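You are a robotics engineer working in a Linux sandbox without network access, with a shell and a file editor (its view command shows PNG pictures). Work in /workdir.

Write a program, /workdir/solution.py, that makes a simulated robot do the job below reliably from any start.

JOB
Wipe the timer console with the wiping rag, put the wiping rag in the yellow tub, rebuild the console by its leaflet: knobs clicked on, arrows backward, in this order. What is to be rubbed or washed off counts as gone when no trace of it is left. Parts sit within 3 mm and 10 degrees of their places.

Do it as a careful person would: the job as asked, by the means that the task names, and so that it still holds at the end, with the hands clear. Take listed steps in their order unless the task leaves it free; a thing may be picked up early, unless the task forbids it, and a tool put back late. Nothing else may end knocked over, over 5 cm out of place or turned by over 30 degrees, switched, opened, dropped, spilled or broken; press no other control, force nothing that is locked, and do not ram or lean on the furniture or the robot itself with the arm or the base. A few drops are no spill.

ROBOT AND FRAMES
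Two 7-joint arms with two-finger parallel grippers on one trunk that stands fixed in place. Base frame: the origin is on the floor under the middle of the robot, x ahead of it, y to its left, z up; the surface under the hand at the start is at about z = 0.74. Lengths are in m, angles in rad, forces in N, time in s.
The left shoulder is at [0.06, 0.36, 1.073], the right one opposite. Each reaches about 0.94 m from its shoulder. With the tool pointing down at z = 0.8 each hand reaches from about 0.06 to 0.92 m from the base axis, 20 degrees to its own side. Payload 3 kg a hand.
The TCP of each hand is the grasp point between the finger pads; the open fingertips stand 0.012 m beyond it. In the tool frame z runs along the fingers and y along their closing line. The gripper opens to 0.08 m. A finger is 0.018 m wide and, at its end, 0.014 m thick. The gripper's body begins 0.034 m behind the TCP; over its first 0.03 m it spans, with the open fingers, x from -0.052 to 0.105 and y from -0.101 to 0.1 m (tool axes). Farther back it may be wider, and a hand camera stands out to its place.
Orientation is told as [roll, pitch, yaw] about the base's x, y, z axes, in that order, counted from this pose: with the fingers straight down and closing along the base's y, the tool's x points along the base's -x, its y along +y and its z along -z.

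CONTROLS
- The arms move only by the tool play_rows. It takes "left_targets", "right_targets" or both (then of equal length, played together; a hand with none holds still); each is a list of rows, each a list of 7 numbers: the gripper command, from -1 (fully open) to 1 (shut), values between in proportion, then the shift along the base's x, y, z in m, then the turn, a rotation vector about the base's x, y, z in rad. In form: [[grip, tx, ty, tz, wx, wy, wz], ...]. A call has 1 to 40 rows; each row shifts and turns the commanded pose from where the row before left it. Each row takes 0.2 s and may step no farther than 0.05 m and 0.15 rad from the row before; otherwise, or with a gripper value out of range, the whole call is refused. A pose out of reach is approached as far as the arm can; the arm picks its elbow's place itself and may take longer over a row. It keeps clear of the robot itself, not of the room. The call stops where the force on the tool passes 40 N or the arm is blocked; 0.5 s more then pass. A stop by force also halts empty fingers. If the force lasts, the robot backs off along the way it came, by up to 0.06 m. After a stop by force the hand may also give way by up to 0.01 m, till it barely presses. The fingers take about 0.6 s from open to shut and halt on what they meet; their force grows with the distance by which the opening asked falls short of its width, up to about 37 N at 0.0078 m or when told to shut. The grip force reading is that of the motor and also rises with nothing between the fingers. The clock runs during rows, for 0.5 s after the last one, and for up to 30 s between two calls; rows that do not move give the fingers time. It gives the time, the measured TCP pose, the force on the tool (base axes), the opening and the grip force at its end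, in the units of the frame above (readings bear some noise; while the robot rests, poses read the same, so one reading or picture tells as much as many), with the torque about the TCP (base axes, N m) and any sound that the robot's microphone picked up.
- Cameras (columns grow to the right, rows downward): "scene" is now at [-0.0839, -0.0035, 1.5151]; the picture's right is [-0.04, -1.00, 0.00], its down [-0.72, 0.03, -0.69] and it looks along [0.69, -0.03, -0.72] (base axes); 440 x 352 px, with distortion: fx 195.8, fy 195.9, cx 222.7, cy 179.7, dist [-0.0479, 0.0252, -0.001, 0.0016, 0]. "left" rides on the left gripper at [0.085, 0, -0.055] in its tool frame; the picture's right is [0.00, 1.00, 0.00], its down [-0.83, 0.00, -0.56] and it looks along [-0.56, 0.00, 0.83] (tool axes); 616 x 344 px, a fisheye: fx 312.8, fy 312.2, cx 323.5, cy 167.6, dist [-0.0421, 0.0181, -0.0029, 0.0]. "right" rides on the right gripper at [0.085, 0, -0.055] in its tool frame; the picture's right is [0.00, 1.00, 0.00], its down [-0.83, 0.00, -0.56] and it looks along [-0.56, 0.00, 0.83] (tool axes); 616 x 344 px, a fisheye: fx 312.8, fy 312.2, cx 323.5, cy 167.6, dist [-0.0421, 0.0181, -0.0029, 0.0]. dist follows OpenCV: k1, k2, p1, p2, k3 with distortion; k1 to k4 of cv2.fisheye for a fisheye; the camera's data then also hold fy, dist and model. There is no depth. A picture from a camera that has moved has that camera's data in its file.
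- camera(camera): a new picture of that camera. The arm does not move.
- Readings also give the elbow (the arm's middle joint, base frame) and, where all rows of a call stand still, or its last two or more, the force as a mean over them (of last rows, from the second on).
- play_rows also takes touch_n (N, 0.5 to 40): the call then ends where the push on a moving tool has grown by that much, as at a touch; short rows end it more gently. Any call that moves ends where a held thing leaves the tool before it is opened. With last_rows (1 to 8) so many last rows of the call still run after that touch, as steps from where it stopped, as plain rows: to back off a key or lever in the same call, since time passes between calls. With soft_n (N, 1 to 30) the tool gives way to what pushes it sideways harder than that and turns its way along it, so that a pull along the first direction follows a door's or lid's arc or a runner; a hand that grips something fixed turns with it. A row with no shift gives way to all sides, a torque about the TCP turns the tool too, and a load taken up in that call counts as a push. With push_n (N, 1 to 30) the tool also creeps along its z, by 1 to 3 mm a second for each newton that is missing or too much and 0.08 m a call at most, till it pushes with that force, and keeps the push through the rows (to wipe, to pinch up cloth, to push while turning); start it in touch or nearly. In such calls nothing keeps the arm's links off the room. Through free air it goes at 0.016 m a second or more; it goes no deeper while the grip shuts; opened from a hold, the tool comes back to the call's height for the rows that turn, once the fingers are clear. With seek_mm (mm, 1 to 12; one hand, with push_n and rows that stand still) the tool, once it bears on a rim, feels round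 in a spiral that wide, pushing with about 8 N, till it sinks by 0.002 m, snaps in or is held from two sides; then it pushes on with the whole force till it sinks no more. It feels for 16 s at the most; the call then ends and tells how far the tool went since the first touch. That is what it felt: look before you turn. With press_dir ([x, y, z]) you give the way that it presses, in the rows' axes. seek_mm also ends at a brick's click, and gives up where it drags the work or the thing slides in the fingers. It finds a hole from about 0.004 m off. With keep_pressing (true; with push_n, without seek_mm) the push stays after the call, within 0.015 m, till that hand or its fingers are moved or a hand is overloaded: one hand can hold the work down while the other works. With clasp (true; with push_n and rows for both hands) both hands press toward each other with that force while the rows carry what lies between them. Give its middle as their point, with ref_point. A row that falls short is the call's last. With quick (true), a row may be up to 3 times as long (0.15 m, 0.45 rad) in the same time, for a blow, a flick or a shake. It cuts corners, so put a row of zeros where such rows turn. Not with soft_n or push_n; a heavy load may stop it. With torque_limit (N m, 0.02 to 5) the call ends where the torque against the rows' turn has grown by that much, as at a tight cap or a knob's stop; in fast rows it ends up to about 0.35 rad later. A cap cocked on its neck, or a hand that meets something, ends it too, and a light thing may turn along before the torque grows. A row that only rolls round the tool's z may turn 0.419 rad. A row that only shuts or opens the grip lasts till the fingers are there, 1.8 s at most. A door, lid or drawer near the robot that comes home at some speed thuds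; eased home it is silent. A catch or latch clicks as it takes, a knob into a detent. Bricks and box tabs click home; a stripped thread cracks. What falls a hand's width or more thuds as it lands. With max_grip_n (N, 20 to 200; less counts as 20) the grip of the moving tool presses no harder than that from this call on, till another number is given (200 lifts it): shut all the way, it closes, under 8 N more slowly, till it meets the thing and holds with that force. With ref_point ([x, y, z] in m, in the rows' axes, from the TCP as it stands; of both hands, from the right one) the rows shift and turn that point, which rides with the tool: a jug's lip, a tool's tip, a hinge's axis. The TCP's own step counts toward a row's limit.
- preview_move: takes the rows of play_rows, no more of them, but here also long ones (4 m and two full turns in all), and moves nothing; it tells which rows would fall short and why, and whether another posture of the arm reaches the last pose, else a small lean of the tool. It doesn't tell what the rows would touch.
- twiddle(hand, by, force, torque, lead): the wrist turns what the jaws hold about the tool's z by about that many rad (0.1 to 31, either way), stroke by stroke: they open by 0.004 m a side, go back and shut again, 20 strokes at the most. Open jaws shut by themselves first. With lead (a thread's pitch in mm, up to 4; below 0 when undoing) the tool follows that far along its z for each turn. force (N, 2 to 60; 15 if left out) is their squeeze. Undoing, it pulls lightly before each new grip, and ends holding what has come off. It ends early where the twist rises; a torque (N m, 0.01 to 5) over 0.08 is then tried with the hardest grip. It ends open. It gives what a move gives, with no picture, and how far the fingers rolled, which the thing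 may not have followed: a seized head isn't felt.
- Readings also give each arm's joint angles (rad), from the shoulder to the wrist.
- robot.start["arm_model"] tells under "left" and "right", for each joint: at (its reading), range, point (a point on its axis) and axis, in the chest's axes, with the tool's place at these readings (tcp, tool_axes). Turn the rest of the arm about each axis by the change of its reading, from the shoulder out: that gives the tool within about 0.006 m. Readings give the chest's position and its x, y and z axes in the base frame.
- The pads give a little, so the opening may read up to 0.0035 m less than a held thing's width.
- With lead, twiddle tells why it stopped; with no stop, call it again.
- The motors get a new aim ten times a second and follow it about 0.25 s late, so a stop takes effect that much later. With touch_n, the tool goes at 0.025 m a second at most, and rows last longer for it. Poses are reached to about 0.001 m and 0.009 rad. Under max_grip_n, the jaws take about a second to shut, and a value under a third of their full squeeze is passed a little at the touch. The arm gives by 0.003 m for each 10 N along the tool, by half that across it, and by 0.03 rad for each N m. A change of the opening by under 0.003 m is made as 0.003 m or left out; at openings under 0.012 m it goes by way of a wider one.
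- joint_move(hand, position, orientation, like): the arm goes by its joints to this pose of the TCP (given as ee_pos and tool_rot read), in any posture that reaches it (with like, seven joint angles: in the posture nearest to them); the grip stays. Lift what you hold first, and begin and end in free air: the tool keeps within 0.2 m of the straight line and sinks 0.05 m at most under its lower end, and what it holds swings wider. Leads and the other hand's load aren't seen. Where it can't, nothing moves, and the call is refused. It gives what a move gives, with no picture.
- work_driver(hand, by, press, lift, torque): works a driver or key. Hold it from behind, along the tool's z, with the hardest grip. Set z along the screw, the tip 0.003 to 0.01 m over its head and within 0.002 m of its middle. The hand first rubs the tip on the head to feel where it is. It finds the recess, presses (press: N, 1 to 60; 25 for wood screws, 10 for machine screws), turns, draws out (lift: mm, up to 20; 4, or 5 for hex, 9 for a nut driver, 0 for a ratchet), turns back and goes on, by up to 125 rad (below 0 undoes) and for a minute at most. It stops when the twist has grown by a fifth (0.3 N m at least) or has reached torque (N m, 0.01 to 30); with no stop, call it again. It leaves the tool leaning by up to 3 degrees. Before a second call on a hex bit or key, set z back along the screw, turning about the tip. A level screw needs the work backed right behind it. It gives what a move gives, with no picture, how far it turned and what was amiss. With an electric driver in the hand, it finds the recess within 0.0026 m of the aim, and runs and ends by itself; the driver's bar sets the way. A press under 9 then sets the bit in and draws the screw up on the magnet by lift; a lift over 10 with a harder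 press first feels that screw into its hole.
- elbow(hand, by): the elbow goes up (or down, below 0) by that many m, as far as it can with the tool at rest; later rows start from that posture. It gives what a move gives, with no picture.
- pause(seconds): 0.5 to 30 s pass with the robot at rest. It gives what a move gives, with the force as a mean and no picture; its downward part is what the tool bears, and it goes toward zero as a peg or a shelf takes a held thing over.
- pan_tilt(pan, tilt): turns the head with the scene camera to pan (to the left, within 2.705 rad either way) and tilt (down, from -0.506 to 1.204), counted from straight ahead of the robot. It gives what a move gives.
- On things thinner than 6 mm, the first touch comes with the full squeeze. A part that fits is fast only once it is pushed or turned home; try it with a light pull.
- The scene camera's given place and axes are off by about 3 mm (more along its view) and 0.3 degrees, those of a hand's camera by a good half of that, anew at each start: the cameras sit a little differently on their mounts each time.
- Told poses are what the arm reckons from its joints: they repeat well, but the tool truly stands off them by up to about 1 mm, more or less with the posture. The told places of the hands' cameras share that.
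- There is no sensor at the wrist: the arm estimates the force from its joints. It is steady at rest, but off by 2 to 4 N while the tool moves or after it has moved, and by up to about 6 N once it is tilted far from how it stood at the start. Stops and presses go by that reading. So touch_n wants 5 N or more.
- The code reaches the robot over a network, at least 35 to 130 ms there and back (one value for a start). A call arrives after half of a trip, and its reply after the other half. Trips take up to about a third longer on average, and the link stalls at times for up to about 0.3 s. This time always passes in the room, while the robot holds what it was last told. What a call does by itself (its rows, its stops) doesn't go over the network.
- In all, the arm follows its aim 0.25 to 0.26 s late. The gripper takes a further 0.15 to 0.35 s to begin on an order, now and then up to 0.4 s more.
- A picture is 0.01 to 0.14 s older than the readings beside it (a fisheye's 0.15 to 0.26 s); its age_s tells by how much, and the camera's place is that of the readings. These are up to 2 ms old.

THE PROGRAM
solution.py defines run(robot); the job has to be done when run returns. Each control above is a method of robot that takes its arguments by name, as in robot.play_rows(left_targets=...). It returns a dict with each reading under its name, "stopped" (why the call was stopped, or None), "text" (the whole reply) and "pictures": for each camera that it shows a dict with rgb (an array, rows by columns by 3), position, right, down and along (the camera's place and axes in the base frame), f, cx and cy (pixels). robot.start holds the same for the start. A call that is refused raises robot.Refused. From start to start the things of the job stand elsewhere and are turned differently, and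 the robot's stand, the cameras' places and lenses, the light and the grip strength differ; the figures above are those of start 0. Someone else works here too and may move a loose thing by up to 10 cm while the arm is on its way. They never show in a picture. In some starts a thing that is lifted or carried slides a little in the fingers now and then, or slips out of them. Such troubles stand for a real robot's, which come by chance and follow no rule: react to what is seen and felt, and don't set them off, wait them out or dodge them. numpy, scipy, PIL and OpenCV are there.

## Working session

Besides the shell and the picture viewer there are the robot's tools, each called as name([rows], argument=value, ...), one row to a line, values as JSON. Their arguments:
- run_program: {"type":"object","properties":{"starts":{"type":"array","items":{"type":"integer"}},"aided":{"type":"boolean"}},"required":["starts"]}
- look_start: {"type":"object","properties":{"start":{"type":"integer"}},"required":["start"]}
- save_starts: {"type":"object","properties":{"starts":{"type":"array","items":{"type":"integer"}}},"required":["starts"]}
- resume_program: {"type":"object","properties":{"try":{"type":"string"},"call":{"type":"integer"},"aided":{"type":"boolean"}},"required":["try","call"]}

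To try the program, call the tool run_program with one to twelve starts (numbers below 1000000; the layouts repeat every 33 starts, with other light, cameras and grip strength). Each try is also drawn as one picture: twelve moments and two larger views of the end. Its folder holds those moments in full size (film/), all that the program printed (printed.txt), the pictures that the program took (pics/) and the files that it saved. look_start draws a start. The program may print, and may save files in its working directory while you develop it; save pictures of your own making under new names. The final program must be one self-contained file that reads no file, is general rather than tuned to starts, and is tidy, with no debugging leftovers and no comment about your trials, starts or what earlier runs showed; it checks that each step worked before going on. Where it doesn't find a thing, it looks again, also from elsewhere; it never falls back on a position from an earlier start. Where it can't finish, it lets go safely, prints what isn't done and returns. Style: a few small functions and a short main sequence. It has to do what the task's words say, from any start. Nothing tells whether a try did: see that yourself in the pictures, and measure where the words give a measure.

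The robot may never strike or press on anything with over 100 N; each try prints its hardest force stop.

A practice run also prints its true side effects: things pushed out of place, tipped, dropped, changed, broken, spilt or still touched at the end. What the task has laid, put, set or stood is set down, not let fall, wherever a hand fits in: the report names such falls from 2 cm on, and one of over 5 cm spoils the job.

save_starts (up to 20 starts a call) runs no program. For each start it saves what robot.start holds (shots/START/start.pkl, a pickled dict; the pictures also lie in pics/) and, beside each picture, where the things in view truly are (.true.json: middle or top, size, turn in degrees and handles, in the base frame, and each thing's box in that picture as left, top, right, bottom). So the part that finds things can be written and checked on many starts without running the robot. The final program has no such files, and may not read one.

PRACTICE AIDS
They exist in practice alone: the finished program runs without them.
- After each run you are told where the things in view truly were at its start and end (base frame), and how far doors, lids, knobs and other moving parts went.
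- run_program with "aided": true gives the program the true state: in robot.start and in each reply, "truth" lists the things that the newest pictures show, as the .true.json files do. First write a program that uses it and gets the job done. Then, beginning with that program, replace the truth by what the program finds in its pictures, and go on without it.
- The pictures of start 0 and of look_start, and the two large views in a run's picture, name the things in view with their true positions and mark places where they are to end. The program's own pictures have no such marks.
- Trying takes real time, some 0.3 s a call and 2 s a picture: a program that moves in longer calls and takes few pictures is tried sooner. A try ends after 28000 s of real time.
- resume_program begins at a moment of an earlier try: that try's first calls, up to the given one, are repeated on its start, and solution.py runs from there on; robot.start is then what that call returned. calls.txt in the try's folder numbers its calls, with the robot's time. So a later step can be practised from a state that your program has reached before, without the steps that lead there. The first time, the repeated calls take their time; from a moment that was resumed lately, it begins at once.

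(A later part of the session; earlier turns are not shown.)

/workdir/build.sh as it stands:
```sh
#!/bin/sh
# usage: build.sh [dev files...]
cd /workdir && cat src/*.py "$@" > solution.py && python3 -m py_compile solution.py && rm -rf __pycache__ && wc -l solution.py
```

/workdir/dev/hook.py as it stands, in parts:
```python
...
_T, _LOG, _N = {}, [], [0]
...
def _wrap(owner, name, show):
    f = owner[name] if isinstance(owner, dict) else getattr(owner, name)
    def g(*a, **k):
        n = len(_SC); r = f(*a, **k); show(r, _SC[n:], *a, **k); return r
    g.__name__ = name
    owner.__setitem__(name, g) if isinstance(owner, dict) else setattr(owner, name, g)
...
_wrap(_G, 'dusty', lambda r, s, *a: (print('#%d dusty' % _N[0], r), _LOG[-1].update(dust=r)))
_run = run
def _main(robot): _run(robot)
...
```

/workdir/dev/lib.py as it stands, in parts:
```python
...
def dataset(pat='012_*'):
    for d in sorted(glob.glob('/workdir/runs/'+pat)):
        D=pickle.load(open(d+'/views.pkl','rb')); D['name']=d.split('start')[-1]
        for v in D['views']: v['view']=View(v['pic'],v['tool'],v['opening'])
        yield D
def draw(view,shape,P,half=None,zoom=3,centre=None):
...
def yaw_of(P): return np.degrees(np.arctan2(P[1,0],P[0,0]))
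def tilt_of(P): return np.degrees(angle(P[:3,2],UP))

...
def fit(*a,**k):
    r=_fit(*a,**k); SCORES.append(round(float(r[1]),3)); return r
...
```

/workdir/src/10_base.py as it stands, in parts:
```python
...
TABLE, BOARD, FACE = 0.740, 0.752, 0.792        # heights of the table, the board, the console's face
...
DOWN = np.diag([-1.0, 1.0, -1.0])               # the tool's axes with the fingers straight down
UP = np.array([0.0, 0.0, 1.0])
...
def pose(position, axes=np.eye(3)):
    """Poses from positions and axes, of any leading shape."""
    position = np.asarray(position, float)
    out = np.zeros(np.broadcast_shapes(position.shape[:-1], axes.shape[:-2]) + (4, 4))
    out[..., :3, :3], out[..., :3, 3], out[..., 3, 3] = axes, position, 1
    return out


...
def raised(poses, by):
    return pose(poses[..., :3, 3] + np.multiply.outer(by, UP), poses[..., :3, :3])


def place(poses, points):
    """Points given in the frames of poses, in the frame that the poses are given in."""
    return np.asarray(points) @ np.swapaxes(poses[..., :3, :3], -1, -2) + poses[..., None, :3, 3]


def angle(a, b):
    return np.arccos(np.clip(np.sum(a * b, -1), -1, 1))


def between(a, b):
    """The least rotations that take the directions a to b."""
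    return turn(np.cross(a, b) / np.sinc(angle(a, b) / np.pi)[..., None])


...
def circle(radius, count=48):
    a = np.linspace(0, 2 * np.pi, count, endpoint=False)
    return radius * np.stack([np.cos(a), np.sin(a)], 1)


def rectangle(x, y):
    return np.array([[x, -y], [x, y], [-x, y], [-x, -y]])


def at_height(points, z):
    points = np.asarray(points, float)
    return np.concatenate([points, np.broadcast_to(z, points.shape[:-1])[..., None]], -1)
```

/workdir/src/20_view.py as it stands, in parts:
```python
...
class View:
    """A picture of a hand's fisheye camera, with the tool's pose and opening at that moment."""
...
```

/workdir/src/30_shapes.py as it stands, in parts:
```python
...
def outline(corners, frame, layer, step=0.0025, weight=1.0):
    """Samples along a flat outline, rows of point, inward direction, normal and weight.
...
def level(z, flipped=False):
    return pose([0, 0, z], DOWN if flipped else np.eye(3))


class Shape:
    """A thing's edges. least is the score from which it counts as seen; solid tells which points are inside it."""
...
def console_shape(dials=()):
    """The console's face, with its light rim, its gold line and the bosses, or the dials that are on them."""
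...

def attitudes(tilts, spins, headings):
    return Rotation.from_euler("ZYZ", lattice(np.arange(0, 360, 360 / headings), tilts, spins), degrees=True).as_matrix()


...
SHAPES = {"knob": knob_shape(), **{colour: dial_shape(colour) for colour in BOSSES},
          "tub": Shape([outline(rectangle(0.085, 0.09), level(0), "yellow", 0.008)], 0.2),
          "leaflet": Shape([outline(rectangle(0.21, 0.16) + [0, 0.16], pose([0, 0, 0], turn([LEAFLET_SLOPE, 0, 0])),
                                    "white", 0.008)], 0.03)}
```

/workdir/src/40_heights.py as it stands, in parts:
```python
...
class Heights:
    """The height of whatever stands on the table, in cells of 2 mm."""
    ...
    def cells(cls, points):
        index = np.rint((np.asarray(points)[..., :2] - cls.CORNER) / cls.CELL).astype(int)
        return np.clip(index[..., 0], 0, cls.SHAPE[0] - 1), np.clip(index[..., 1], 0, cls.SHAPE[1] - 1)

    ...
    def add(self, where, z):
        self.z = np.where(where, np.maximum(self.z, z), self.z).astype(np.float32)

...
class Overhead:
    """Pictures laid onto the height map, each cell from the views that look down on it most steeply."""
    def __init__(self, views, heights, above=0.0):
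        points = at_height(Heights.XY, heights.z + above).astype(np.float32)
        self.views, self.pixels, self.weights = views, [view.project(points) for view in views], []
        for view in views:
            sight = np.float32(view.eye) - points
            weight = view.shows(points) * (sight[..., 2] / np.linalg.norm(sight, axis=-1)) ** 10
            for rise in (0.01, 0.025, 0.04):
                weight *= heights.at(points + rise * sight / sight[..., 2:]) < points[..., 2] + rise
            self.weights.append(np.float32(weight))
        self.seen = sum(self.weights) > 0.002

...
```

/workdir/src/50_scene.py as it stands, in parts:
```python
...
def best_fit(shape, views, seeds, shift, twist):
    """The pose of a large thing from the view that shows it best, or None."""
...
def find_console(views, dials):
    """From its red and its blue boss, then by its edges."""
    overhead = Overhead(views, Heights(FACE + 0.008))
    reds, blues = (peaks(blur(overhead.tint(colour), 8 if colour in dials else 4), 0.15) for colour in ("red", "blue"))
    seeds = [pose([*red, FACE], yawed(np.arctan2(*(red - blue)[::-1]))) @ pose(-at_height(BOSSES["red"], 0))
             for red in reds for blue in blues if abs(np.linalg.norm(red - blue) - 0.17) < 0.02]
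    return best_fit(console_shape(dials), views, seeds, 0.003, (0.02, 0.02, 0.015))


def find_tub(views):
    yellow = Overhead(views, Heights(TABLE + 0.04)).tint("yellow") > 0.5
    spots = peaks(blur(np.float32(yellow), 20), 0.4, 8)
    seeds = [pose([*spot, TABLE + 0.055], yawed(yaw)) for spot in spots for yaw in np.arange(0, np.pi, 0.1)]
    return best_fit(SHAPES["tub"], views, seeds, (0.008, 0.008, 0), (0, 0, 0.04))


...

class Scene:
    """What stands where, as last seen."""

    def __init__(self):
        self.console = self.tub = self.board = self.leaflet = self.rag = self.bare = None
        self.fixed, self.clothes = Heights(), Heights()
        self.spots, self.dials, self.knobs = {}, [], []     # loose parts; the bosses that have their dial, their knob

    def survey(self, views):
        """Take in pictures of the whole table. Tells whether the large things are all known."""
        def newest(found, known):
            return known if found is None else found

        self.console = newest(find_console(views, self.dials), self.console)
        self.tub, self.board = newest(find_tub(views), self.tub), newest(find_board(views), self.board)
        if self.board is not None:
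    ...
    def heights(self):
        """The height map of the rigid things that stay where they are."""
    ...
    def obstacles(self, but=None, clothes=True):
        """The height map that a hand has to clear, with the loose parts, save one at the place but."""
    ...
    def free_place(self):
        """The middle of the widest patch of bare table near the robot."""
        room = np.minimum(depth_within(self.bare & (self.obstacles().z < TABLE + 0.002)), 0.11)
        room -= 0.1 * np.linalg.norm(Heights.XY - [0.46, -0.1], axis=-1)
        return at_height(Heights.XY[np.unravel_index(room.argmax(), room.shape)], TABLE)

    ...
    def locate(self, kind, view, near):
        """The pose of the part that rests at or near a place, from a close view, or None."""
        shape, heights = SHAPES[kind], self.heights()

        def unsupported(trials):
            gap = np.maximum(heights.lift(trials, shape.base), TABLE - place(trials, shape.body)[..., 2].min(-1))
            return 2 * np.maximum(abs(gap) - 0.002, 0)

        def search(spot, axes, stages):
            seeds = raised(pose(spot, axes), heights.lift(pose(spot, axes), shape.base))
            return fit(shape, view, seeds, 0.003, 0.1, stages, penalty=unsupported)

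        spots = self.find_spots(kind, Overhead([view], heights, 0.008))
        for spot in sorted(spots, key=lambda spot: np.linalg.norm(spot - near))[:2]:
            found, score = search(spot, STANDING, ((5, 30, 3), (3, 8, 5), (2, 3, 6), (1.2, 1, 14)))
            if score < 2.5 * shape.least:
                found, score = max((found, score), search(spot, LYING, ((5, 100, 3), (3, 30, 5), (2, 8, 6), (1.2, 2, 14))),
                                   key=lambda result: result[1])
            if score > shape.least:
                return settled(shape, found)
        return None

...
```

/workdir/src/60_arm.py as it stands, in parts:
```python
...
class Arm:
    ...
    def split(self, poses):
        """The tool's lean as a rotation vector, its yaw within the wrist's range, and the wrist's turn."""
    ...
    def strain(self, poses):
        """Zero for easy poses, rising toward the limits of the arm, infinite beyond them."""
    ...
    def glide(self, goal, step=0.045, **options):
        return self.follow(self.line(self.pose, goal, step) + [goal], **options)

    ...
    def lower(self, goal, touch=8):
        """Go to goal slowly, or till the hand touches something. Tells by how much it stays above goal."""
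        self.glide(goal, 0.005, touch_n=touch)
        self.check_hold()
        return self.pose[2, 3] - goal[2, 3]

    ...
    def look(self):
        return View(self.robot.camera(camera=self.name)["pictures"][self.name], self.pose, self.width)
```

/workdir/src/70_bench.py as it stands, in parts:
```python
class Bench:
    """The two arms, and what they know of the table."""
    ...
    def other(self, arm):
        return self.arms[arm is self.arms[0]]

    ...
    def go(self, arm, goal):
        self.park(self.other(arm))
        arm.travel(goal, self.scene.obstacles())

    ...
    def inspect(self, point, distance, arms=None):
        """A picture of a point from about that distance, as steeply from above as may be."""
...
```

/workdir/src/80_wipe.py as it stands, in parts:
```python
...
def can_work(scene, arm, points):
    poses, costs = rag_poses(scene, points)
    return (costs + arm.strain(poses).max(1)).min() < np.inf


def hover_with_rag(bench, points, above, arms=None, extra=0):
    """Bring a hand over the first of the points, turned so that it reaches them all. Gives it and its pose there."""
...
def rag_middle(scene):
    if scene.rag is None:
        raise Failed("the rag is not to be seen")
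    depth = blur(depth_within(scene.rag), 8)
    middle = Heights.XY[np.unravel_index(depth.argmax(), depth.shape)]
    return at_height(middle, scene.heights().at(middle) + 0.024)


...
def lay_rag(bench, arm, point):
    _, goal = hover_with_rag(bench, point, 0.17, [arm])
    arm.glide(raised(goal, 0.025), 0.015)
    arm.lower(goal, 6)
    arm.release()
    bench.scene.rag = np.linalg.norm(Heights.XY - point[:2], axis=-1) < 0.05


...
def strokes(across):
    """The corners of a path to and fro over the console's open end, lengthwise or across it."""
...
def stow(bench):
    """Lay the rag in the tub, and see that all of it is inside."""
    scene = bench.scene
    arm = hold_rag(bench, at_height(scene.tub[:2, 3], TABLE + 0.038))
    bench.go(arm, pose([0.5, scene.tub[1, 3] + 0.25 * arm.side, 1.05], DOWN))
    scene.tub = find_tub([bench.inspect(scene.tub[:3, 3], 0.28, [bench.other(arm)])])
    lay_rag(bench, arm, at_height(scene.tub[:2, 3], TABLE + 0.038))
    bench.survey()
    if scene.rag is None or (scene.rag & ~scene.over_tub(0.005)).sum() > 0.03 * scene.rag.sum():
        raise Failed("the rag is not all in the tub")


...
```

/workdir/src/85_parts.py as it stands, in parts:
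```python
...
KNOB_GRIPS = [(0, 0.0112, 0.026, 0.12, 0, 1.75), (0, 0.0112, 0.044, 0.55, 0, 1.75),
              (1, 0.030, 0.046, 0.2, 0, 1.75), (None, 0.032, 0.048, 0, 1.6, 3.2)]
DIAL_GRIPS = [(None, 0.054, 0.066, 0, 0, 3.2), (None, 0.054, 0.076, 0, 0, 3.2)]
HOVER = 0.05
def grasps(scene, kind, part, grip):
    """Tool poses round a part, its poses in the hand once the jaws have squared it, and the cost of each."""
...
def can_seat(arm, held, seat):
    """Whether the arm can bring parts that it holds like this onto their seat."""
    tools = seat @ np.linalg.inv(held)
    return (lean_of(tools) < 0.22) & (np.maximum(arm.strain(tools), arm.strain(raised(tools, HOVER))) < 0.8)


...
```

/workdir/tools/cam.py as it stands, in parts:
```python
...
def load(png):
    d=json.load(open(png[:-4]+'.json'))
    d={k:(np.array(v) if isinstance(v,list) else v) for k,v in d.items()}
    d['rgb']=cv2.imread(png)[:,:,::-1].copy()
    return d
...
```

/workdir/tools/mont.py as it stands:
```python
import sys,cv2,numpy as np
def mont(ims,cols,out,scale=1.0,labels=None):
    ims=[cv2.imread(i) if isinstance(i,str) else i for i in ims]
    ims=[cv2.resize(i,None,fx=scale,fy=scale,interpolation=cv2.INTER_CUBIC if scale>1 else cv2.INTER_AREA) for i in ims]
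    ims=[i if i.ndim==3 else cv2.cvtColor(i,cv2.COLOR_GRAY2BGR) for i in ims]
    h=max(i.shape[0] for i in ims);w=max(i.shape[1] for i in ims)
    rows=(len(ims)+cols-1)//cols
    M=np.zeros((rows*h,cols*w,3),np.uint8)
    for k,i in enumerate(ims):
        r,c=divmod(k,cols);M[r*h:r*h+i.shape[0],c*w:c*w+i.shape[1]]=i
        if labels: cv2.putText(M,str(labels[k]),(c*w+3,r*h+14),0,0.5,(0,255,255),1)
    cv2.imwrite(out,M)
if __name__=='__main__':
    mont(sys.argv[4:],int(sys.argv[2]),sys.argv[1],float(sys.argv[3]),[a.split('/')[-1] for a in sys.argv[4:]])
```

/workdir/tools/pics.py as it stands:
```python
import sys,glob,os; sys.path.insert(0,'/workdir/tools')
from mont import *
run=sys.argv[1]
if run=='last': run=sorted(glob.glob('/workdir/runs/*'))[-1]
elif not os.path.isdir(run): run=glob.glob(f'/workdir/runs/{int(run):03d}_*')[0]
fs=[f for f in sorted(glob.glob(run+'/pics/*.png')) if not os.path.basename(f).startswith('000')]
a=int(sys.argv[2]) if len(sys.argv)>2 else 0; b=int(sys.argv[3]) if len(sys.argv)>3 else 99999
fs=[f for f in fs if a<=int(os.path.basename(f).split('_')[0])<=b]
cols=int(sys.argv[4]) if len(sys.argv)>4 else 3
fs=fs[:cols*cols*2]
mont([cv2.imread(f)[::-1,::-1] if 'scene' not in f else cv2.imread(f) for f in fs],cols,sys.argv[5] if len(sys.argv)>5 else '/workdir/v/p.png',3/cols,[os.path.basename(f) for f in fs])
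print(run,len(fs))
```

```bash
cd /workdir && wc -l src/*.py && cat > dev/t8.py <<'E'
from lib import *
class R: start=pickle.load(open('/workdir/shots/0/start.pkl','rb'))
def tl(P):
    y,r,p=Rotation.from_matrix(P[:3,:3]@DOWN).as_euler('ZXY',degrees=True); return 'y%.0f p%.0f r%.0f'%(y,p,r)
for D in dataset():
    B=Bench(R); S=B.scene; S.survey([v['view'] for v in D['views'][:5]])
    t0=time.time(); fp=S.free_place(); print(D['name'],'tilt %.1f z %.4f'%(tilt_of(S.console),S.console[2,3]),'free',np.round(fp,2),'%.2fs'%(time.time()-t0),'wipe',[can_work(S,a,place(S.console,strokes(0))) for a in B.arms],'rag',[can_work(S,a,rag_middle(S)) for a in B.arms],'tub',[can_work(S,a,at_height(S.tub[:2,3],.778)) for a in B.arms])
    done=set()
    for i,v in enumerate(D['views']):
        if v['tag']=='survey' or str(v['tag']) in done: continue
        done.add(str(v['tag'])); c=np.array(v['tag'][1]); kind='knob' if 'knob' in v['tag'][0] else v['tag'][0].split()[0]
        t0=time.time(); SCORES.clear(); P=S.locate(kind,v['view'],c); t1=time.time()
        grips=KNOB_GRIPS if kind=='knob' else DIAL_GRIPS
        tools,held,costs=(np.concatenate(col) for col in zip(*(grasps(S,kind,P,g) for g in grips)))
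        seat=S.seat(kind,'green' if kind=='knob' else kind)
        ok=[can_seat(a,held,seat) for a in B.arms]
        C=np.array([costs+0.8*~o+0.3*np.maximum(a.strain(tools),a.strain(raised(tools,HOVER)))+0.03*abs(a.split(tools)[2]) for a,o in zip(B.arms,ok)])
        w,k=np.unravel_index(C.argmin(),C.shape)
        print('  ',kind,np.round(P[:2,3],2),'t%.0f'%tilt_of(P),SCORES,B.arms[w].name,tl(tools[k]),'grip',k*len(grips)//len(tools),'cost %.2f'%C[w,k],'n',np.isfinite(C).sum(),'direct' if ok[w][k] else 'stage','slant %.0f'%np.degrees(np.arctan2(held[k,0,2],-held[k,2,2])),'z %.4f'%tools[k,2,3],'%.1f+%.1fs'%(t1-t0,time.time()-t1))
E
cd dev && python3 t8.py
```

```text
   84 src/10_base.py
   76 src/20_view.py
  150 src/30_shapes.py
   82 src/40_heights.py
  202 src/50_scene.py
  159 src/60_arm.py
   62 src/70_bench.py
  126 src/80_wipe.py
  166 src/85_parts.py
   45 src/90_run.py
 1152 total
38 tilt 0.6 z 0.7915 free [ 0.4  -0.1   0.74] 0.01s wipe [np.True_, np.True_] rag [np.False_, np.True_] tub [np.True_, np.True_]
   knob [ 0.79 -0.49] t40 [0.138] right y168 p0 r10 grip 1 cost 1.17 n 240 stage slant 39 z 0.7664 0.3+0.2s
   knob [ 0.71 -0.37] t0 [0.154] right y78 p0 r0 grip 1 cost 0.43 n 339 direct slant -0 z 0.7720 0.3+0.2s
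   knob [ 0.79 -0.17] t34 [0.127] right y5 p0 r0 grip 2 cost 1.72 n 75 stage slant -34 z 0.7698 0.3+0.2s
   blue [ 0.72 -0.05] t0 [0.226] right y27 p0 r0 grip 1 cost 0.11 n 662 direct slant -0 z 0.7655 0.2+0.1s
   red [0.76 0.06] t0 [0.2, 0.138] right y37 p-10 r0 grip 1 cost 0.42 n 745 direct slant -10 z 0.7669 0.7+0.1s
   green [0.67 0.08] t0 [0.184, 0.134] right y80 p0 r0 grip 1 cost 0.09 n 341 direct slant -0 z 0.7655 0.6+0.1s
39 tilt 0.1 z 0.7904 free [ 0.4  -0.1   0.74] 0.01s wipe [np.True_, np.True_] rag [np.False_, np.True_] tub [np.True_, np.True_]
   knob [ 0.75 -0.49] t0 [0.155] right y-93 p0 r0 grip 2 cost 0.49 n 575 direct slant -0 z 0.7720 0.3+0.2s
   knob [ 0.78 -0.38] t40 [0.139] right y-13 p10 r-10 grip 1 cost 1.36 n 181 stage slant -29 z 0.7665 0.3+0.2s
   red [ 0.72 -0.22] t0 [0.189, 0.128] right y27 p0 r0 grip 1 cost 0.11 n 418 direct slant 0 z 0.7655 0.6+0.1s
   knob [ 0.78 -0.13] t31 [0.15] right y19 p0 r10 grip 2 cost 1.94 n 37 stage slant -29 z 0.7676 0.3+0.2s
   blue [ 0.7  -0.12] t0 [0.218] right y-2 p0 r0 grip 1 cost 0.13 n 276 direct slant 0 z 0.7655 0.2+0.1s
   green [ 0.76 -0.01] t0 [0.2] right y42 p0 r0 grip 1 cost 0.22 n 616 direct slant 0 z 0.7655 0.2+0.1s
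50 tilt 0.7 z 0.7881 free [ 0.35 -0.27  0.74] 0.02s wipe [np.True_, np.False_] rag [np.False_, np.True_] tub [np.True_, np.True_]
   knob [ 0.83 -0.47] t0 [0.163] right y-12 p-10 r10 grip 2 cost 1.56 n 22 direct slant -9 z 0.7611 0.3+0.2s
   knob [ 0.75 -0.29] t0 [0.165] right y82 p0 r0 grip 1 cost 0.08 n 335 direct slant -0 z 0.7720 0.3+0.2s
   red [ 0.76 -0.21] t0 [0.207] right y47 p0 r0 grip 1 cost 0.10 n 496 direct slant 0 z 0.7655 0.2+0.1s
   knob [ 0.7  -0.13] t0 [0.158] right y85 p0 r0 grip 1 cost 0.07 n 619 direct slant -0 z 0.7720 0.3+0.2s
   blue [ 0.73 -0.07] t0 [0.226] right y69 p0 r0 grip 1 cost 0.09 n 509 direct slant 0 z 0.7655 0.2+0.1s
   green [0.77 0.09] t0 [0.196, 0.136] left y-65 p0 r0 grip 1 cost 0.09 n 1074 direct slant -0 z 0.7655 0.6+0.1s
54 tilt 3.7 z 0.7900 free [ 0.36 -0.22  0.74] 0.01s wipe [np.True_, np.True_] rag [np.False_, np.True_] tub [np.False_, np.True_]
   knob [ 0.79 -0.33] t28 [0.159] right y26 p10 r10 grip 1 cost 0.81 n 134 direct slant -15 z 0.7689 0.3+0.2s
   knob [ 0.74 -0.28] t0 [0.166] right y80 p-10 r0 grip 1 cost 0.34 n 392 direct slant -10 z 0.7734 0.3+0.2s
   red [ 0.72 -0.14] t0 [0.201] right y74 p0 r0 grip 1 cost 0.10 n 330 direct slant 0 z 0.7655 0.2+0.1s
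   knob [ 0.75 -0.06] t0 [0.171] right y143 p0 r0 grip 1 cost 0.10 n 773 direct slant -0 z 0.7720 0.3+0.2s
   blue [0.78 0.06] t23 [0.212] left y-5 p0 r0 grip 1 cost 1.09 n 681 stage slant -23 z 0.7660 0.2+0.1s
   green [0.78 0.2 ] t18 [0.171, 0.111] left y-144 p-10 r0 grip 1 cost 0.33 n 1182 direct slant 8 z 0.7630 0.6+0.1s
58 tilt 0.5 z 0.7905 free [ 0.46 -0.1   0.74] 0.01s wipe [np.True_, np.False_] rag [np.False_, np.True_] tub [np.True_, np.True_]
   knob [ 0.8  -0.57] t0 [0.164] right y142 p0 r0 grip 1 cost 0.15 n 241 direct slant 0 z 0.7720 0.3+0.2s
   knob [ 0.82 -0.48] t0 [0.155] right y120 p0 r0 grip 1 cost 0.14 n 205 direct slant 0 z 0.7720 0.3+0.2s
   red [ 0.87 -0.38] t0 [0.212] right y29 p-10 r0 grip 1 cost 0.32 n 215 direct slant -10 z 0.7669 0.2+0.1s
   knob [ 0.79 -0.27] t0 [0.175] right y31 p0 r0 grip 1 cost 0.09 n 170 direct slant -0 z 0.7720 0.3+0.2s
   blue [ 0.83 -0.15] t0 [0.229] right y170 p10 r0 grip 1 cost 0.29 n 232 direct slant 10 z 0.7669 0.2+0.1s
   green [ 0.87 -0.01] t0 [0.209] right y-172 p40 r0 grip 1 cost 1.81 n 28 stage slant 40 z 0.7685 0.2+0.1s
62 tilt 0.3 z 0.7918 free [ 0.45 -0.1   0.74] 0.02s wipe [np.True_, np.True_] rag [np.False_, np.True_] tub [np.True_, np.True_]
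   knob [ 0.79 -0.51] t33 [0.141] right y-83 p20 r0 grip 2 cost 1.41 n 225 direct slant -12 z 0.7704 0.4+0.2s
   knob [ 0.85 -0.44] t0 [0.16] right y-8 p-10 r0 grip 2 cost 0.75 n 78 direct slant -10 z 0.7614 0.3+0.2s
   red [ 0.77 -0.24] t0 [0.197, 0.133] right y21 p0 r0 grip 1 cost 0.11 n 368 direct slant -0 z 0.7655 0.7+0.1s
   knob [ 0.85 -0.15] t78 [0.064, 0.075] right y-172 p20 r10 grip 3 cost 4.06 n 51 stage slant 99 z 0.7626 1.3+0.2s
   blue [ 0.83 -0.08] t21 [0.205] right y-177 p20 r0 grip 0 cost 1.45 n 151 stage slant 41 z 0.7651 0.3+0.1s
   green [0.8  0.07] t0 [0.194, 0.139] left y-48 p-10 r0 grip 1 cost 1.07 n 387 stage slant -10 z 0.7669 0.7+0.1s
64 tilt 0.8 z 0.7922 free [ 0.46 -0.1   0.74] 0.02s wipe [np.True_, np.True_] rag [np.False_, np.True_] tub [np.True_, np.True_]
   knob [ 0.76 -0.55] t0 [0.16] right y58 p0 r0 grip 1 cost 0.22 n 319 direct slant -0 z 0.7720 0.3+0.2s
   knob [ 0.83 -0.46] t0 [0.162] right y-44 p0 r0 grip 1 cost 0.18 n 203 direct slant -0 z 0.7720 0.3+0.2s
   red [ 0.86 -0.36] t0 [0.212] right y32 p-10 r0 grip 1 cost 0.31 n 225 direct slant -10 z 0.7669 0.3+0.1s
   knob [ 0.89 -0.22] t0 [0.168] right y174 p30 r0 grip 1 cost 1.37 n 72 stage slant 30 z 0.7629 0.3+0.2s
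   blue [ 0.83 -0.15] t0 [0.224] right y-175 p10 r0 grip 1 cost 0.31 n 138 direct slant 10 z 0.7669 0.3+0.1s
   green [0.86 0.01] t0 [0.206] left y153 p40 r0 grip 1 cost 1.67 n 67 stage slant 40 z 0.7685 0.3+0.1s
66 tilt 0.4 z 0.7921 free [ 0.4  -0.1   0.74] 0.02s wipe [np.True_, np.True_] rag [np.False_, np.True_] tub [np.True_, np.True_]
   knob [ 0.69 -0.55] t0 [0.167] right y-50 p0 r0 grip 1 cost 0.10 n 423 direct slant 0 z 0.7720 0.3+0.2s
   knob [ 0.79 -0.43] t33 [0.148] right y6 p10 r0 grip 2 cost 1.51 n 66 stage slant -22 z 0.7694 0.3+0.2s
   red [ 0.75 -0.3 ] t0 [0.21] right y6 p0 r0 grip 1 cost 0.11 n 552 direct slant 0 z 0.7655 0.3+0.1s
   knob [ 0.81 -0.21] t123 [0.057, 0.117] right y4 p0 r0 grip 3 cost 6.99 n 83 stage slant -123 z 0.7556 1.2+0.2s
   green [ 0.7  -0.16] t0 [0.201] right y11 p0 r0 grip 1 cost 0.12 n 249 direct slant -0 z 0.7655 0.3+0.1s
   blue [ 0.64 -0.02] t0 [0.238] right y78 p0 r0 grip 1 cost 0.09 n 271 direct slant 0 z 0.7655 0.3+0.1ssolution:356: RuntimeWarning: divide by zero encountered in divide
solution:356: RuntimeWarning: invalid value encountered in divide
solution:323: RuntimeWarning: invalid value encountered in cast
```

```bash
cd /workdir && sed -i 's|rise \* sight / sight\[..., 2:\])|rise * sight / np.maximum(sight[..., 2:], 0.01))|' src/40_heights.py && sed -i 's/if score < 2.5 \* shape.least/if score < 2 * shape.least/' src/50_scene.py && cat > dev/t4.py <<'E'
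from lib import *
ims=[];lab=[]
for D in dataset():
    if D['name'] not in sys.argv[1:]: continue
    views=[v['view'] for v in D['views'][:5]]; S=Scene(); ok=S.survey(views)
    H=S.obstacles(); O=Overhead(views,S.heights(),0.0)
    im=np.uint8(np.clip(np.stack([O(lambda v:np.ascontiguousarray(v.image[...,i])) for i in (2,1,0)],-1)*255,0,255)).copy()
    hm=cv2.applyColorMap(np.uint8(np.clip((H.z-TABLE)/0.12,0,1)*255),cv2.COLORMAP_JET); hm[S.bare&(H.z<TABLE+.002)]=(90,90,90); hm[S.rag]=(255,255,255)
    r,c=Heights.cells(S.free_place())
    for i in (im,hm): cv2.circle(i,(int(c),int(r)),14,(255,0,255),2)
    ims+=[im[::-1,::-1].copy(),hm[::-1,::-1].copy()]; lab+=[D['name']]*2
mont(ims,2,'/workdir/v/p.png',0.8,lab)
E
cd dev && python3 t4.py 38 50 54
```

```text
(no output)
```

View /workdir/v/p.png

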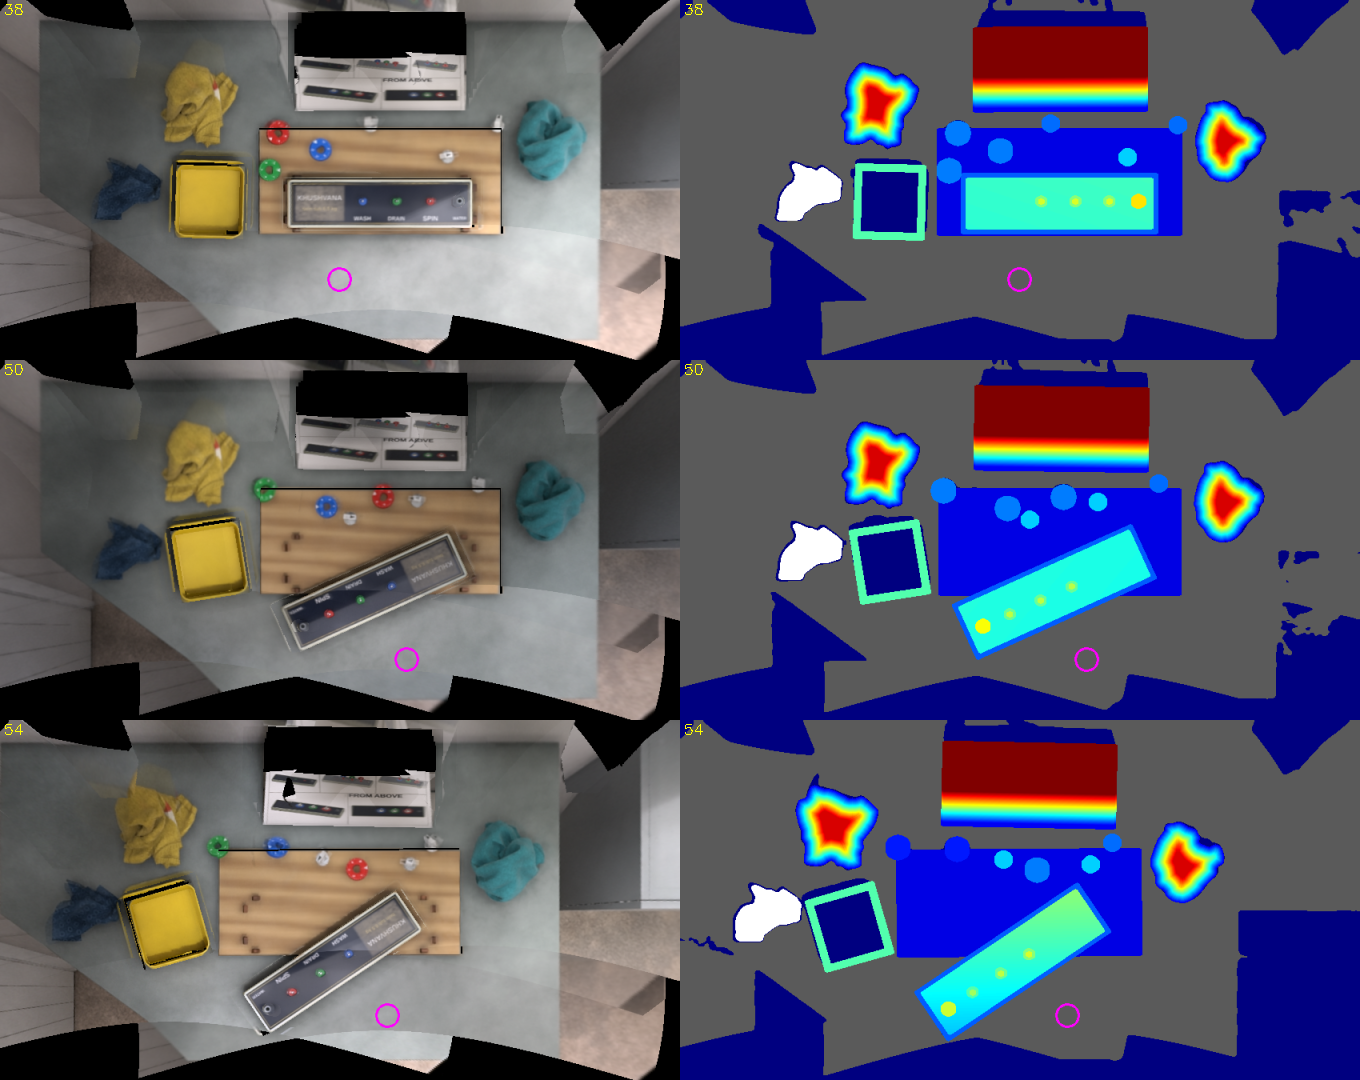

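```bash
cd /workdir && ./build.sh dev/hook.py
```

```text
1214 solution.py
```

run_program(starts=[44], aided=true)

```text
start 44: the program crashed; ended at 76 s after 35 calls; force stops 0; side effects: wiping rag is still touched; picture: runs/013_start44/film.png
truly, at the start (base frame, m): wiping rag middle [0.62, 0.372, 0.756], its own corners [[0.69, 0.347, 0.742], [0.693, 0.425, 0.755], [0.551, 0.394, 0.741], [0.644, 0.382, 0.76]], 23% lying open; timer console middle [0.59, -0.25, 0.785], turned -90.0 degrees; rag tub top [0.592, 0.155, 0.744], turned -90.0 degrees; blue dial middle [0.761, -0.109, 0.756], turned 72.0 degrees; green dial middle [0.715, -0.017, 0.756], turned 37.0 degrees; red dial middle [0.723, -0.325, 0.756], turned -70.0 degrees; timer knob middle [0.699, -0.217, 0.763], turned -124.0 degrees; timer knob middle [0.69, -0.431, 0.763], turned 10.0 degrees; timer knob middle [0.747, -0.522, 0.763], turned -103.0 degrees; yellow tub middle [0.592, 0.155, 0.767], turned -90.0 degrees; console parts board middle [0.645, -0.25, 0.753], turned -90.0 degrees; console leaflet middle [0.915, -0.269, 0.873], turned -89.0 degrees
truly, at the end (base frame, m): wiping rag middle [0.497, 0.407, 1.03], its own corners [[0.56, 0.42, 1.041], [0.519, 0.441, 1.008], [0.476, 0.422, 0.944], [0.476, 0.422, 1.053]], 13% lying open; timer console middle [0.59, -0.25, 0.785], turned -90.0 degrees; rag tub top [0.592, 0.155, 0.744], turned -90.0 degrees; blue dial middle [0.761, -0.109, 0.756], turned 72.0 degrees; green dial middle [0.715, -0.017, 0.756], turned 37.0 degrees; red dial middle [0.723, -0.325, 0.756], turned -70.0 degrees; timer knob middle [0.699, -0.217, 0.763], turned -124.0 degrees; timer knob middle [0.69, -0.431, 0.763], turned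 10.0 degrees; timer knob middle [0.747, -0.522, 0.763], turned -103.0 degrees; yellow tub middle [0.592, 0.155, 0.767], turned -90.0 degrees; yellow t-shirt middle [0.826, 0.206, 0.775], its own corners (two of the hem, then the upper outer ends) [[0.921, 0.22, 0.742], [0.835, 0.24, 0.742], [0.749, 0.273, 0.741], [0.865, 0.119, 0.741]], the middle of its top edge [0.74, 0.156, 0.749], 22% lying open; console parts board middle [0.645, -0.25, 0.753], turned -90.0 degrees
truly, parts that move: door turns from 0 (shut) to 100 (open) degrees: 0 at the start, 0 to 0 on the way, 0 at the end
#12 survey True [0.588, -0.252, 0.789] yaw -90 tilt 1 | err [-1.7, -2.5, -2.9] yaw -0 truetilt 0 {'red': [[0.72, -0.33]], 'green': [[0.71, -0.02]], 'blue': [[0.76, -0.11]], 'knob': [[0.74, -0.53], [0.69, -0.44], [0.69, -0.22], [0.55, -0.37], [0.55, -0.21], [0.97, -0.65]]}
 #18 t29 l {'touch_n': 6} [0.6288, 0.3656, 0.756] F [-0.9, -0.4, 3.2] w 0.08 stopped in row 11 (left hand): the force on the tool changed by as much as was asked; the commanded pose now l
#19 GRIP left rag [0.6294, 0.366, 0.7576] yaw -30 pitch -0 roll -0 w 0.0076 slant 180
 #23 t41 l {'touch_n': 6} [0.5891, -0.1019, 0.8113] F [-1.0, -0.6, 1.7] w 0.0071 stopped in row 8 (left hand): the force on the tool changed by as much as was asked; the commanded pose now li
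 #24 t50 l {'push_n': 6} [0.5802, -0.1081, 0.8091] F [0.3, -3.8, 5.4] w 0.0071 
 #25 t58 l {'push_n': 6} [0.6314, -0.1069, 0.8091] F [0.0, 2.7, 5.9] w 0.0071 
 #26 t60 l {'push_n': 6} [0.6312, -0.1639, 0.8091] F [-1.6, 2.1, 5.6] w 0.0071 
#30 console [0.353] [0.59, -0.25, 0.79] yaw -90 tilt 1 | err [-0.4, -0.5, -2.1] yaw 0 truetilt 0
#30 dusty False
calls 35 pictures 8 lowest elbow 1.1471 cpu 4
Traceback (most recent call last):
  File "solution.py", line 1211, in run
    try: _main(_Robot(robot))
         ~~~~~^^^^^^^^^^^^^^^
  File "solution.py", line 1209, in _main
    def _main(robot): _run(robot)
                      ~~~~^^^^^^^
  File "solution.py", line 1148, in run
    while left and attempt(bench, *steps[left[0]]):
                   ~~~~~~~^^^^^^^^^^^^^^^^^^^^^^^^
  File "solution.py", line 1134, in attempt
    step(bench, *arguments)
    ~~~~^^^^^^^^^^^^^^^^^^^
  File "solution.py", line 934, in stow
    lay_rag(bench, arm, at_height(scene.tub[:2, 3], TABLE + 0.038))
                                  ~~~~~~~~~^^^^^^^
TypeError: 'NoneType' object is not subscriptable
```

```bash
cd /workdir && python3 tools/pics.py last 0 60 3
```

```text
/workdir/runs/013_start44 8
```

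View /workdir/v/p.png

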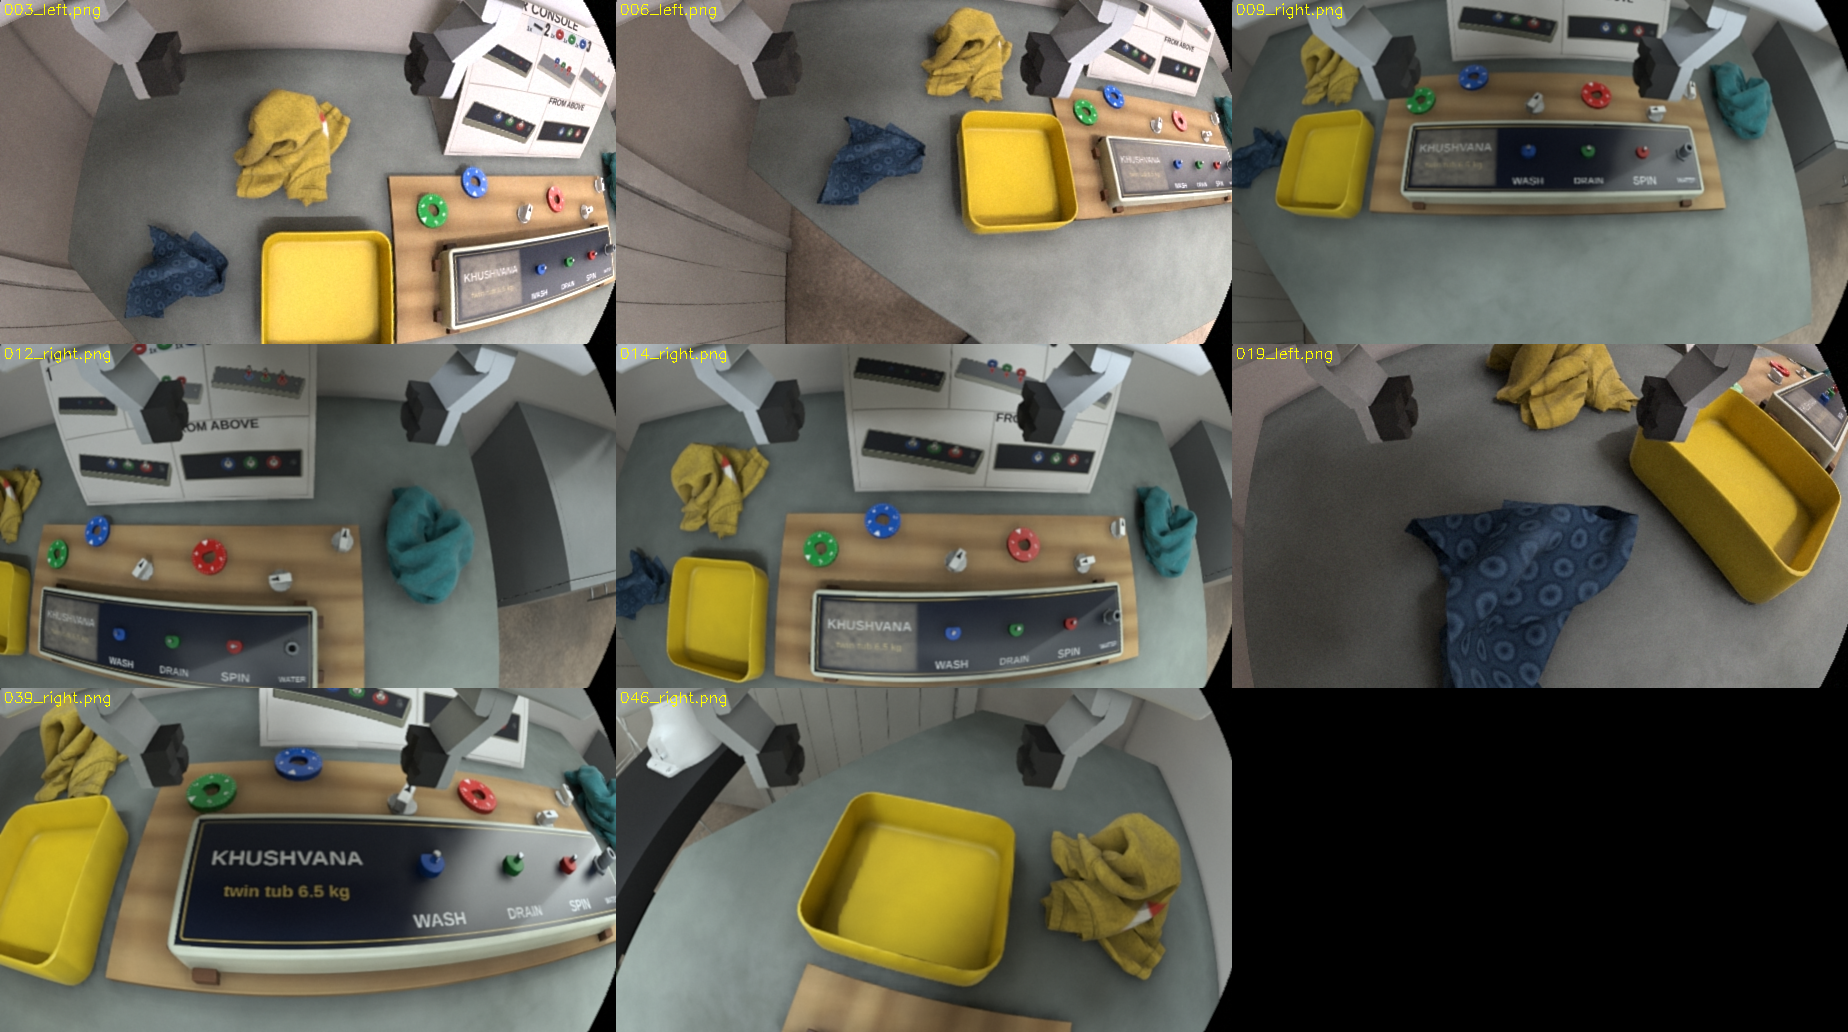

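```bash
cd /workdir && python3 - <<'E'
p='src/30_shapes.py'; s=open(p).read()
s=s.replace('''Shape([outline(rectangle(0.085, 0.09), level(0), "yellow", 0.008)], 0.2)''','''Shape([outline(rectangle(0.085, 0.09), level(z), "yellow", 0.008) for z in (0, -0.055)], 0.05)''')
open(p,'w').write(s)
p='src/80_wipe.py'; s=open(p).read()
s=s.replace('''    bench.go(arm, pose([0.5, scene.tub[1, 3] + 0.25 * arm.side, 1.05], DOWN))
    scene.tub = find_tub([bench.inspect(scene.tub[:3, 3], 0.28, [bench.other(arm)])])
''','''    hover_with_rag(bench, at_height(scene.tub[:2, 3], TABLE + 0.038), 0.2, [arm])
    scene.tub = newest(find_tub([arm.look()]), scene.tub)
''')
s=s.replace('''    arm.glide(raised(goal, 0.025), 0.015)
    arm.lower(goal, 6)''','''    arm.glide(raised(goal, 0.04), 0.015)
    arm.lower(goal, 6)''')
open(p,'w').write(s)
p='src/50_scene.py'; s=open(p).read()
s=s.replace('''        def newest(found, known):
            return known if found is None else found

''','')
s=s.replace('''class Scene:''','''def newest(found, known):
    return known if found is None else found


class Scene:''')
s=s.replace('''    return best_fit(console_shape(dials), views, seeds, 0.003, (0.02, 0.02, 0.015))
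''','''    found = best_fit(console_shape(dials), views, seeds, 0.003, (0.02, 0.02, 0.015))
    if found is not None and angle(found[:3, 2], UP) < 0.03:
        return pose([*found[:2, 3], FACE], between(found[:3, 2], UP) @ found[:3, :3])
    return found
''')
open(p,'w').write(s)
p='dev/hook.py'; s=open(p).read()
s=s.replace("_run = run","_wrap(_G, 'find_tub', lambda r, s, v: print('#%d tub' % _N[0], s, None if r is None else np.round(r[:2, 3], 3)))\n_run = run")
open(p,'w').write(s)
E
cat >> dev/lib.py <<'E'
def logs(pat):
    for d in sorted(glob.glob('/workdir/runs/'+pat)):
        try: L=pickle.load(open(d+'/log.pkl','rb'))
        except FileNotFoundError: continue
        for v in L: v['run']=d.split('/')[-1].replace('_start','.')
        yield L
def V(v): return View(v['pic'],v['tool'],v['opening'])
E
cd dev && python3 - <<'E'
from lib import *
L=next(logs('013*'))
for v in L:
    SCORES.clear(); t=find_tub([V(v)]); print(v['n'],SCORES,None if t is None else np.round(t[:2,3],3))
for D in dataset():
    SCORES.clear(); t=find_tub([v['view'] for v in D['views'][:5]]); T=[x for x in D['truth'] if x['name']=='yellow tub'][0]; print(D['name'],SCORES,np.round((t[:2,3]-T['centre'][:2])*1000),round((yaw_of(t)-T['yaw']+90)%180-90))
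E
cd .. && ./build.sh dev/hook.py
```

```text
3 [0.121] [0.597 0.153]
5 [0.171] [0.588 0.153]
8 [0.112] [0.587 0.15 ]
10 [0.068] [0.595 0.102]
12 [0.114] [0.591 0.152]
16 [-0.021] None
30 [0.021] None
35 [0.056] [0.593 0.148]
38 [0.204, 0.121, 0.135, 0.125, 0.032] [-3.  0.] 1
39 [0.206, 0.125, 0.155, 0.125, 0.046] [-3. -2.] 0
50 [0.211, 0.104, 0.104, 0.164, 0.032] [-2. -4.] 0
54 [0.173, 0.14, 0.085, 0.162, 0.006] [-7.  2.] 1
58 [0.103, 0.218, 0.082, 0.165, 0.084] [-1. -1.] 0
62 [0.181, 0.128, 0.141, 0.128, 0.051] [-8.  2.] 0
64 [0.11, 0.205, 0.087, 0.161, 0.053] [-1.  3.] 0
66 [0.112, 0.154, 0.161, 0.139, 0.106] [-3.  3.] -1
1219 solution.py
```

```bash
cd /workdir && python3 - <<'E'
p='src/30_shapes.py'; s=open(p).read()
s=s.replace('''Shape([outline(rectangle(0.085, 0.09), level(z), "yellow", 0.008) for z in (0, -0.055)], 0.05)''','''tub_shape()''')
s=s.replace('''def attitudes(''','''def tub_shape():
    """The tub's silhouette: its rim where a wall is seen from inside, else that wall's foot."""
    edges = [outline(rectangle(0.085, 0.09), level(z), "yellow", 0.008) for z in (0, -0.055)]
    for (_, rows), way in zip(edges, (1, -1)):
        rows[:, 6:9] = way * 4 * rows[:, 3:6]
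    return Shape(edges, 0.1)


def attitudes(''')
open(p,'w').write(s)
E
cd dev && python3 - <<'E'
from lib import *
L=next(logs('013*'))
for v in L:
    SCORES.clear(); t=find_tub([V(v)]); print(v['n'],SCORES,None if t is None else np.round(t[:2,3],3))
for D in dataset():
    SCORES.clear(); t=find_tub([v['view'] for v in D['views'][:5]]); T=[x for x in D['truth'] if x['name']=='yellow tub'][0]; print(D['name'],SCORES,np.round((t[:2,3]-T['centre'][:2])*1000),round((yaw_of(t)-T['yaw']+90)%180-90))
E
cd .. && ./build.sh dev/hook.py
```

```text
3 [0.148] [0.588 0.153]
5 [0.149] [0.591 0.153]
8 [0.126] [0.59  0.152]
10 [0.048] None
12 [0.154] [0.591 0.152]
16 [0.06] None
30 [0.08] None
35 [0.08] None
38 [0.141, 0.151, 0.145, 0.16, 0.034] [ 1. -1.] 0
39 [0.148, 0.154, 0.146, 0.157, 0.031] [3. 3.] 1
50 [0.178, 0.136, 0.125, 0.153, 0.033] [ 1. -5.] 0
54 [0.18, 0.139, 0.119, 0.105, 0.002] [-4.  1.] 0
58 [0.088, 0.13, 0.103, 0.157, 0.089] [-2.  3.] 0
62 [0.131, 0.168, 0.141, 0.162, 0.035] [-4.  0.] 0
64 [0.1, 0.169, 0.098, 0.133, 0.07] [1. 1.] 0
66 [0.119, 0.114, 0.159, 0.178, 0.058] [-1.  2.] 0
1227 solution.py
```

```bash
cd /workdir/dev && python3 - <<'E'
from lib import *
L=next(logs('013*')); v=V(L[-1]); SHAPES['tub'].least=0
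t=find_tub([v]); print(t[:3,3],yaw_of(t),SCORES)
T=pose([.592,.155,.795]); t2,s=fit(SHAPES['tub'],v,T,0.004,0.02,((5,1,4),(2.5,1,5),(1.2,1,15))); print(t2[:3,3],s)
y=np.uint8(np.clip(v.layers['yellow']*200+60,0,255))[::-1,::-1]
mont([draw(v,SHAPES['tub'],t,None,2),cv2.resize(y,None,fx=2,fy=2)],2,'/workdir/v/p.png',0.7)
E
```

```text
[0.59294293 0.15480125 0.79499997] 90.06215955105256 [0.08]
[0.59507575 0.16151989 0.80078994] 0.09858268653889272
```

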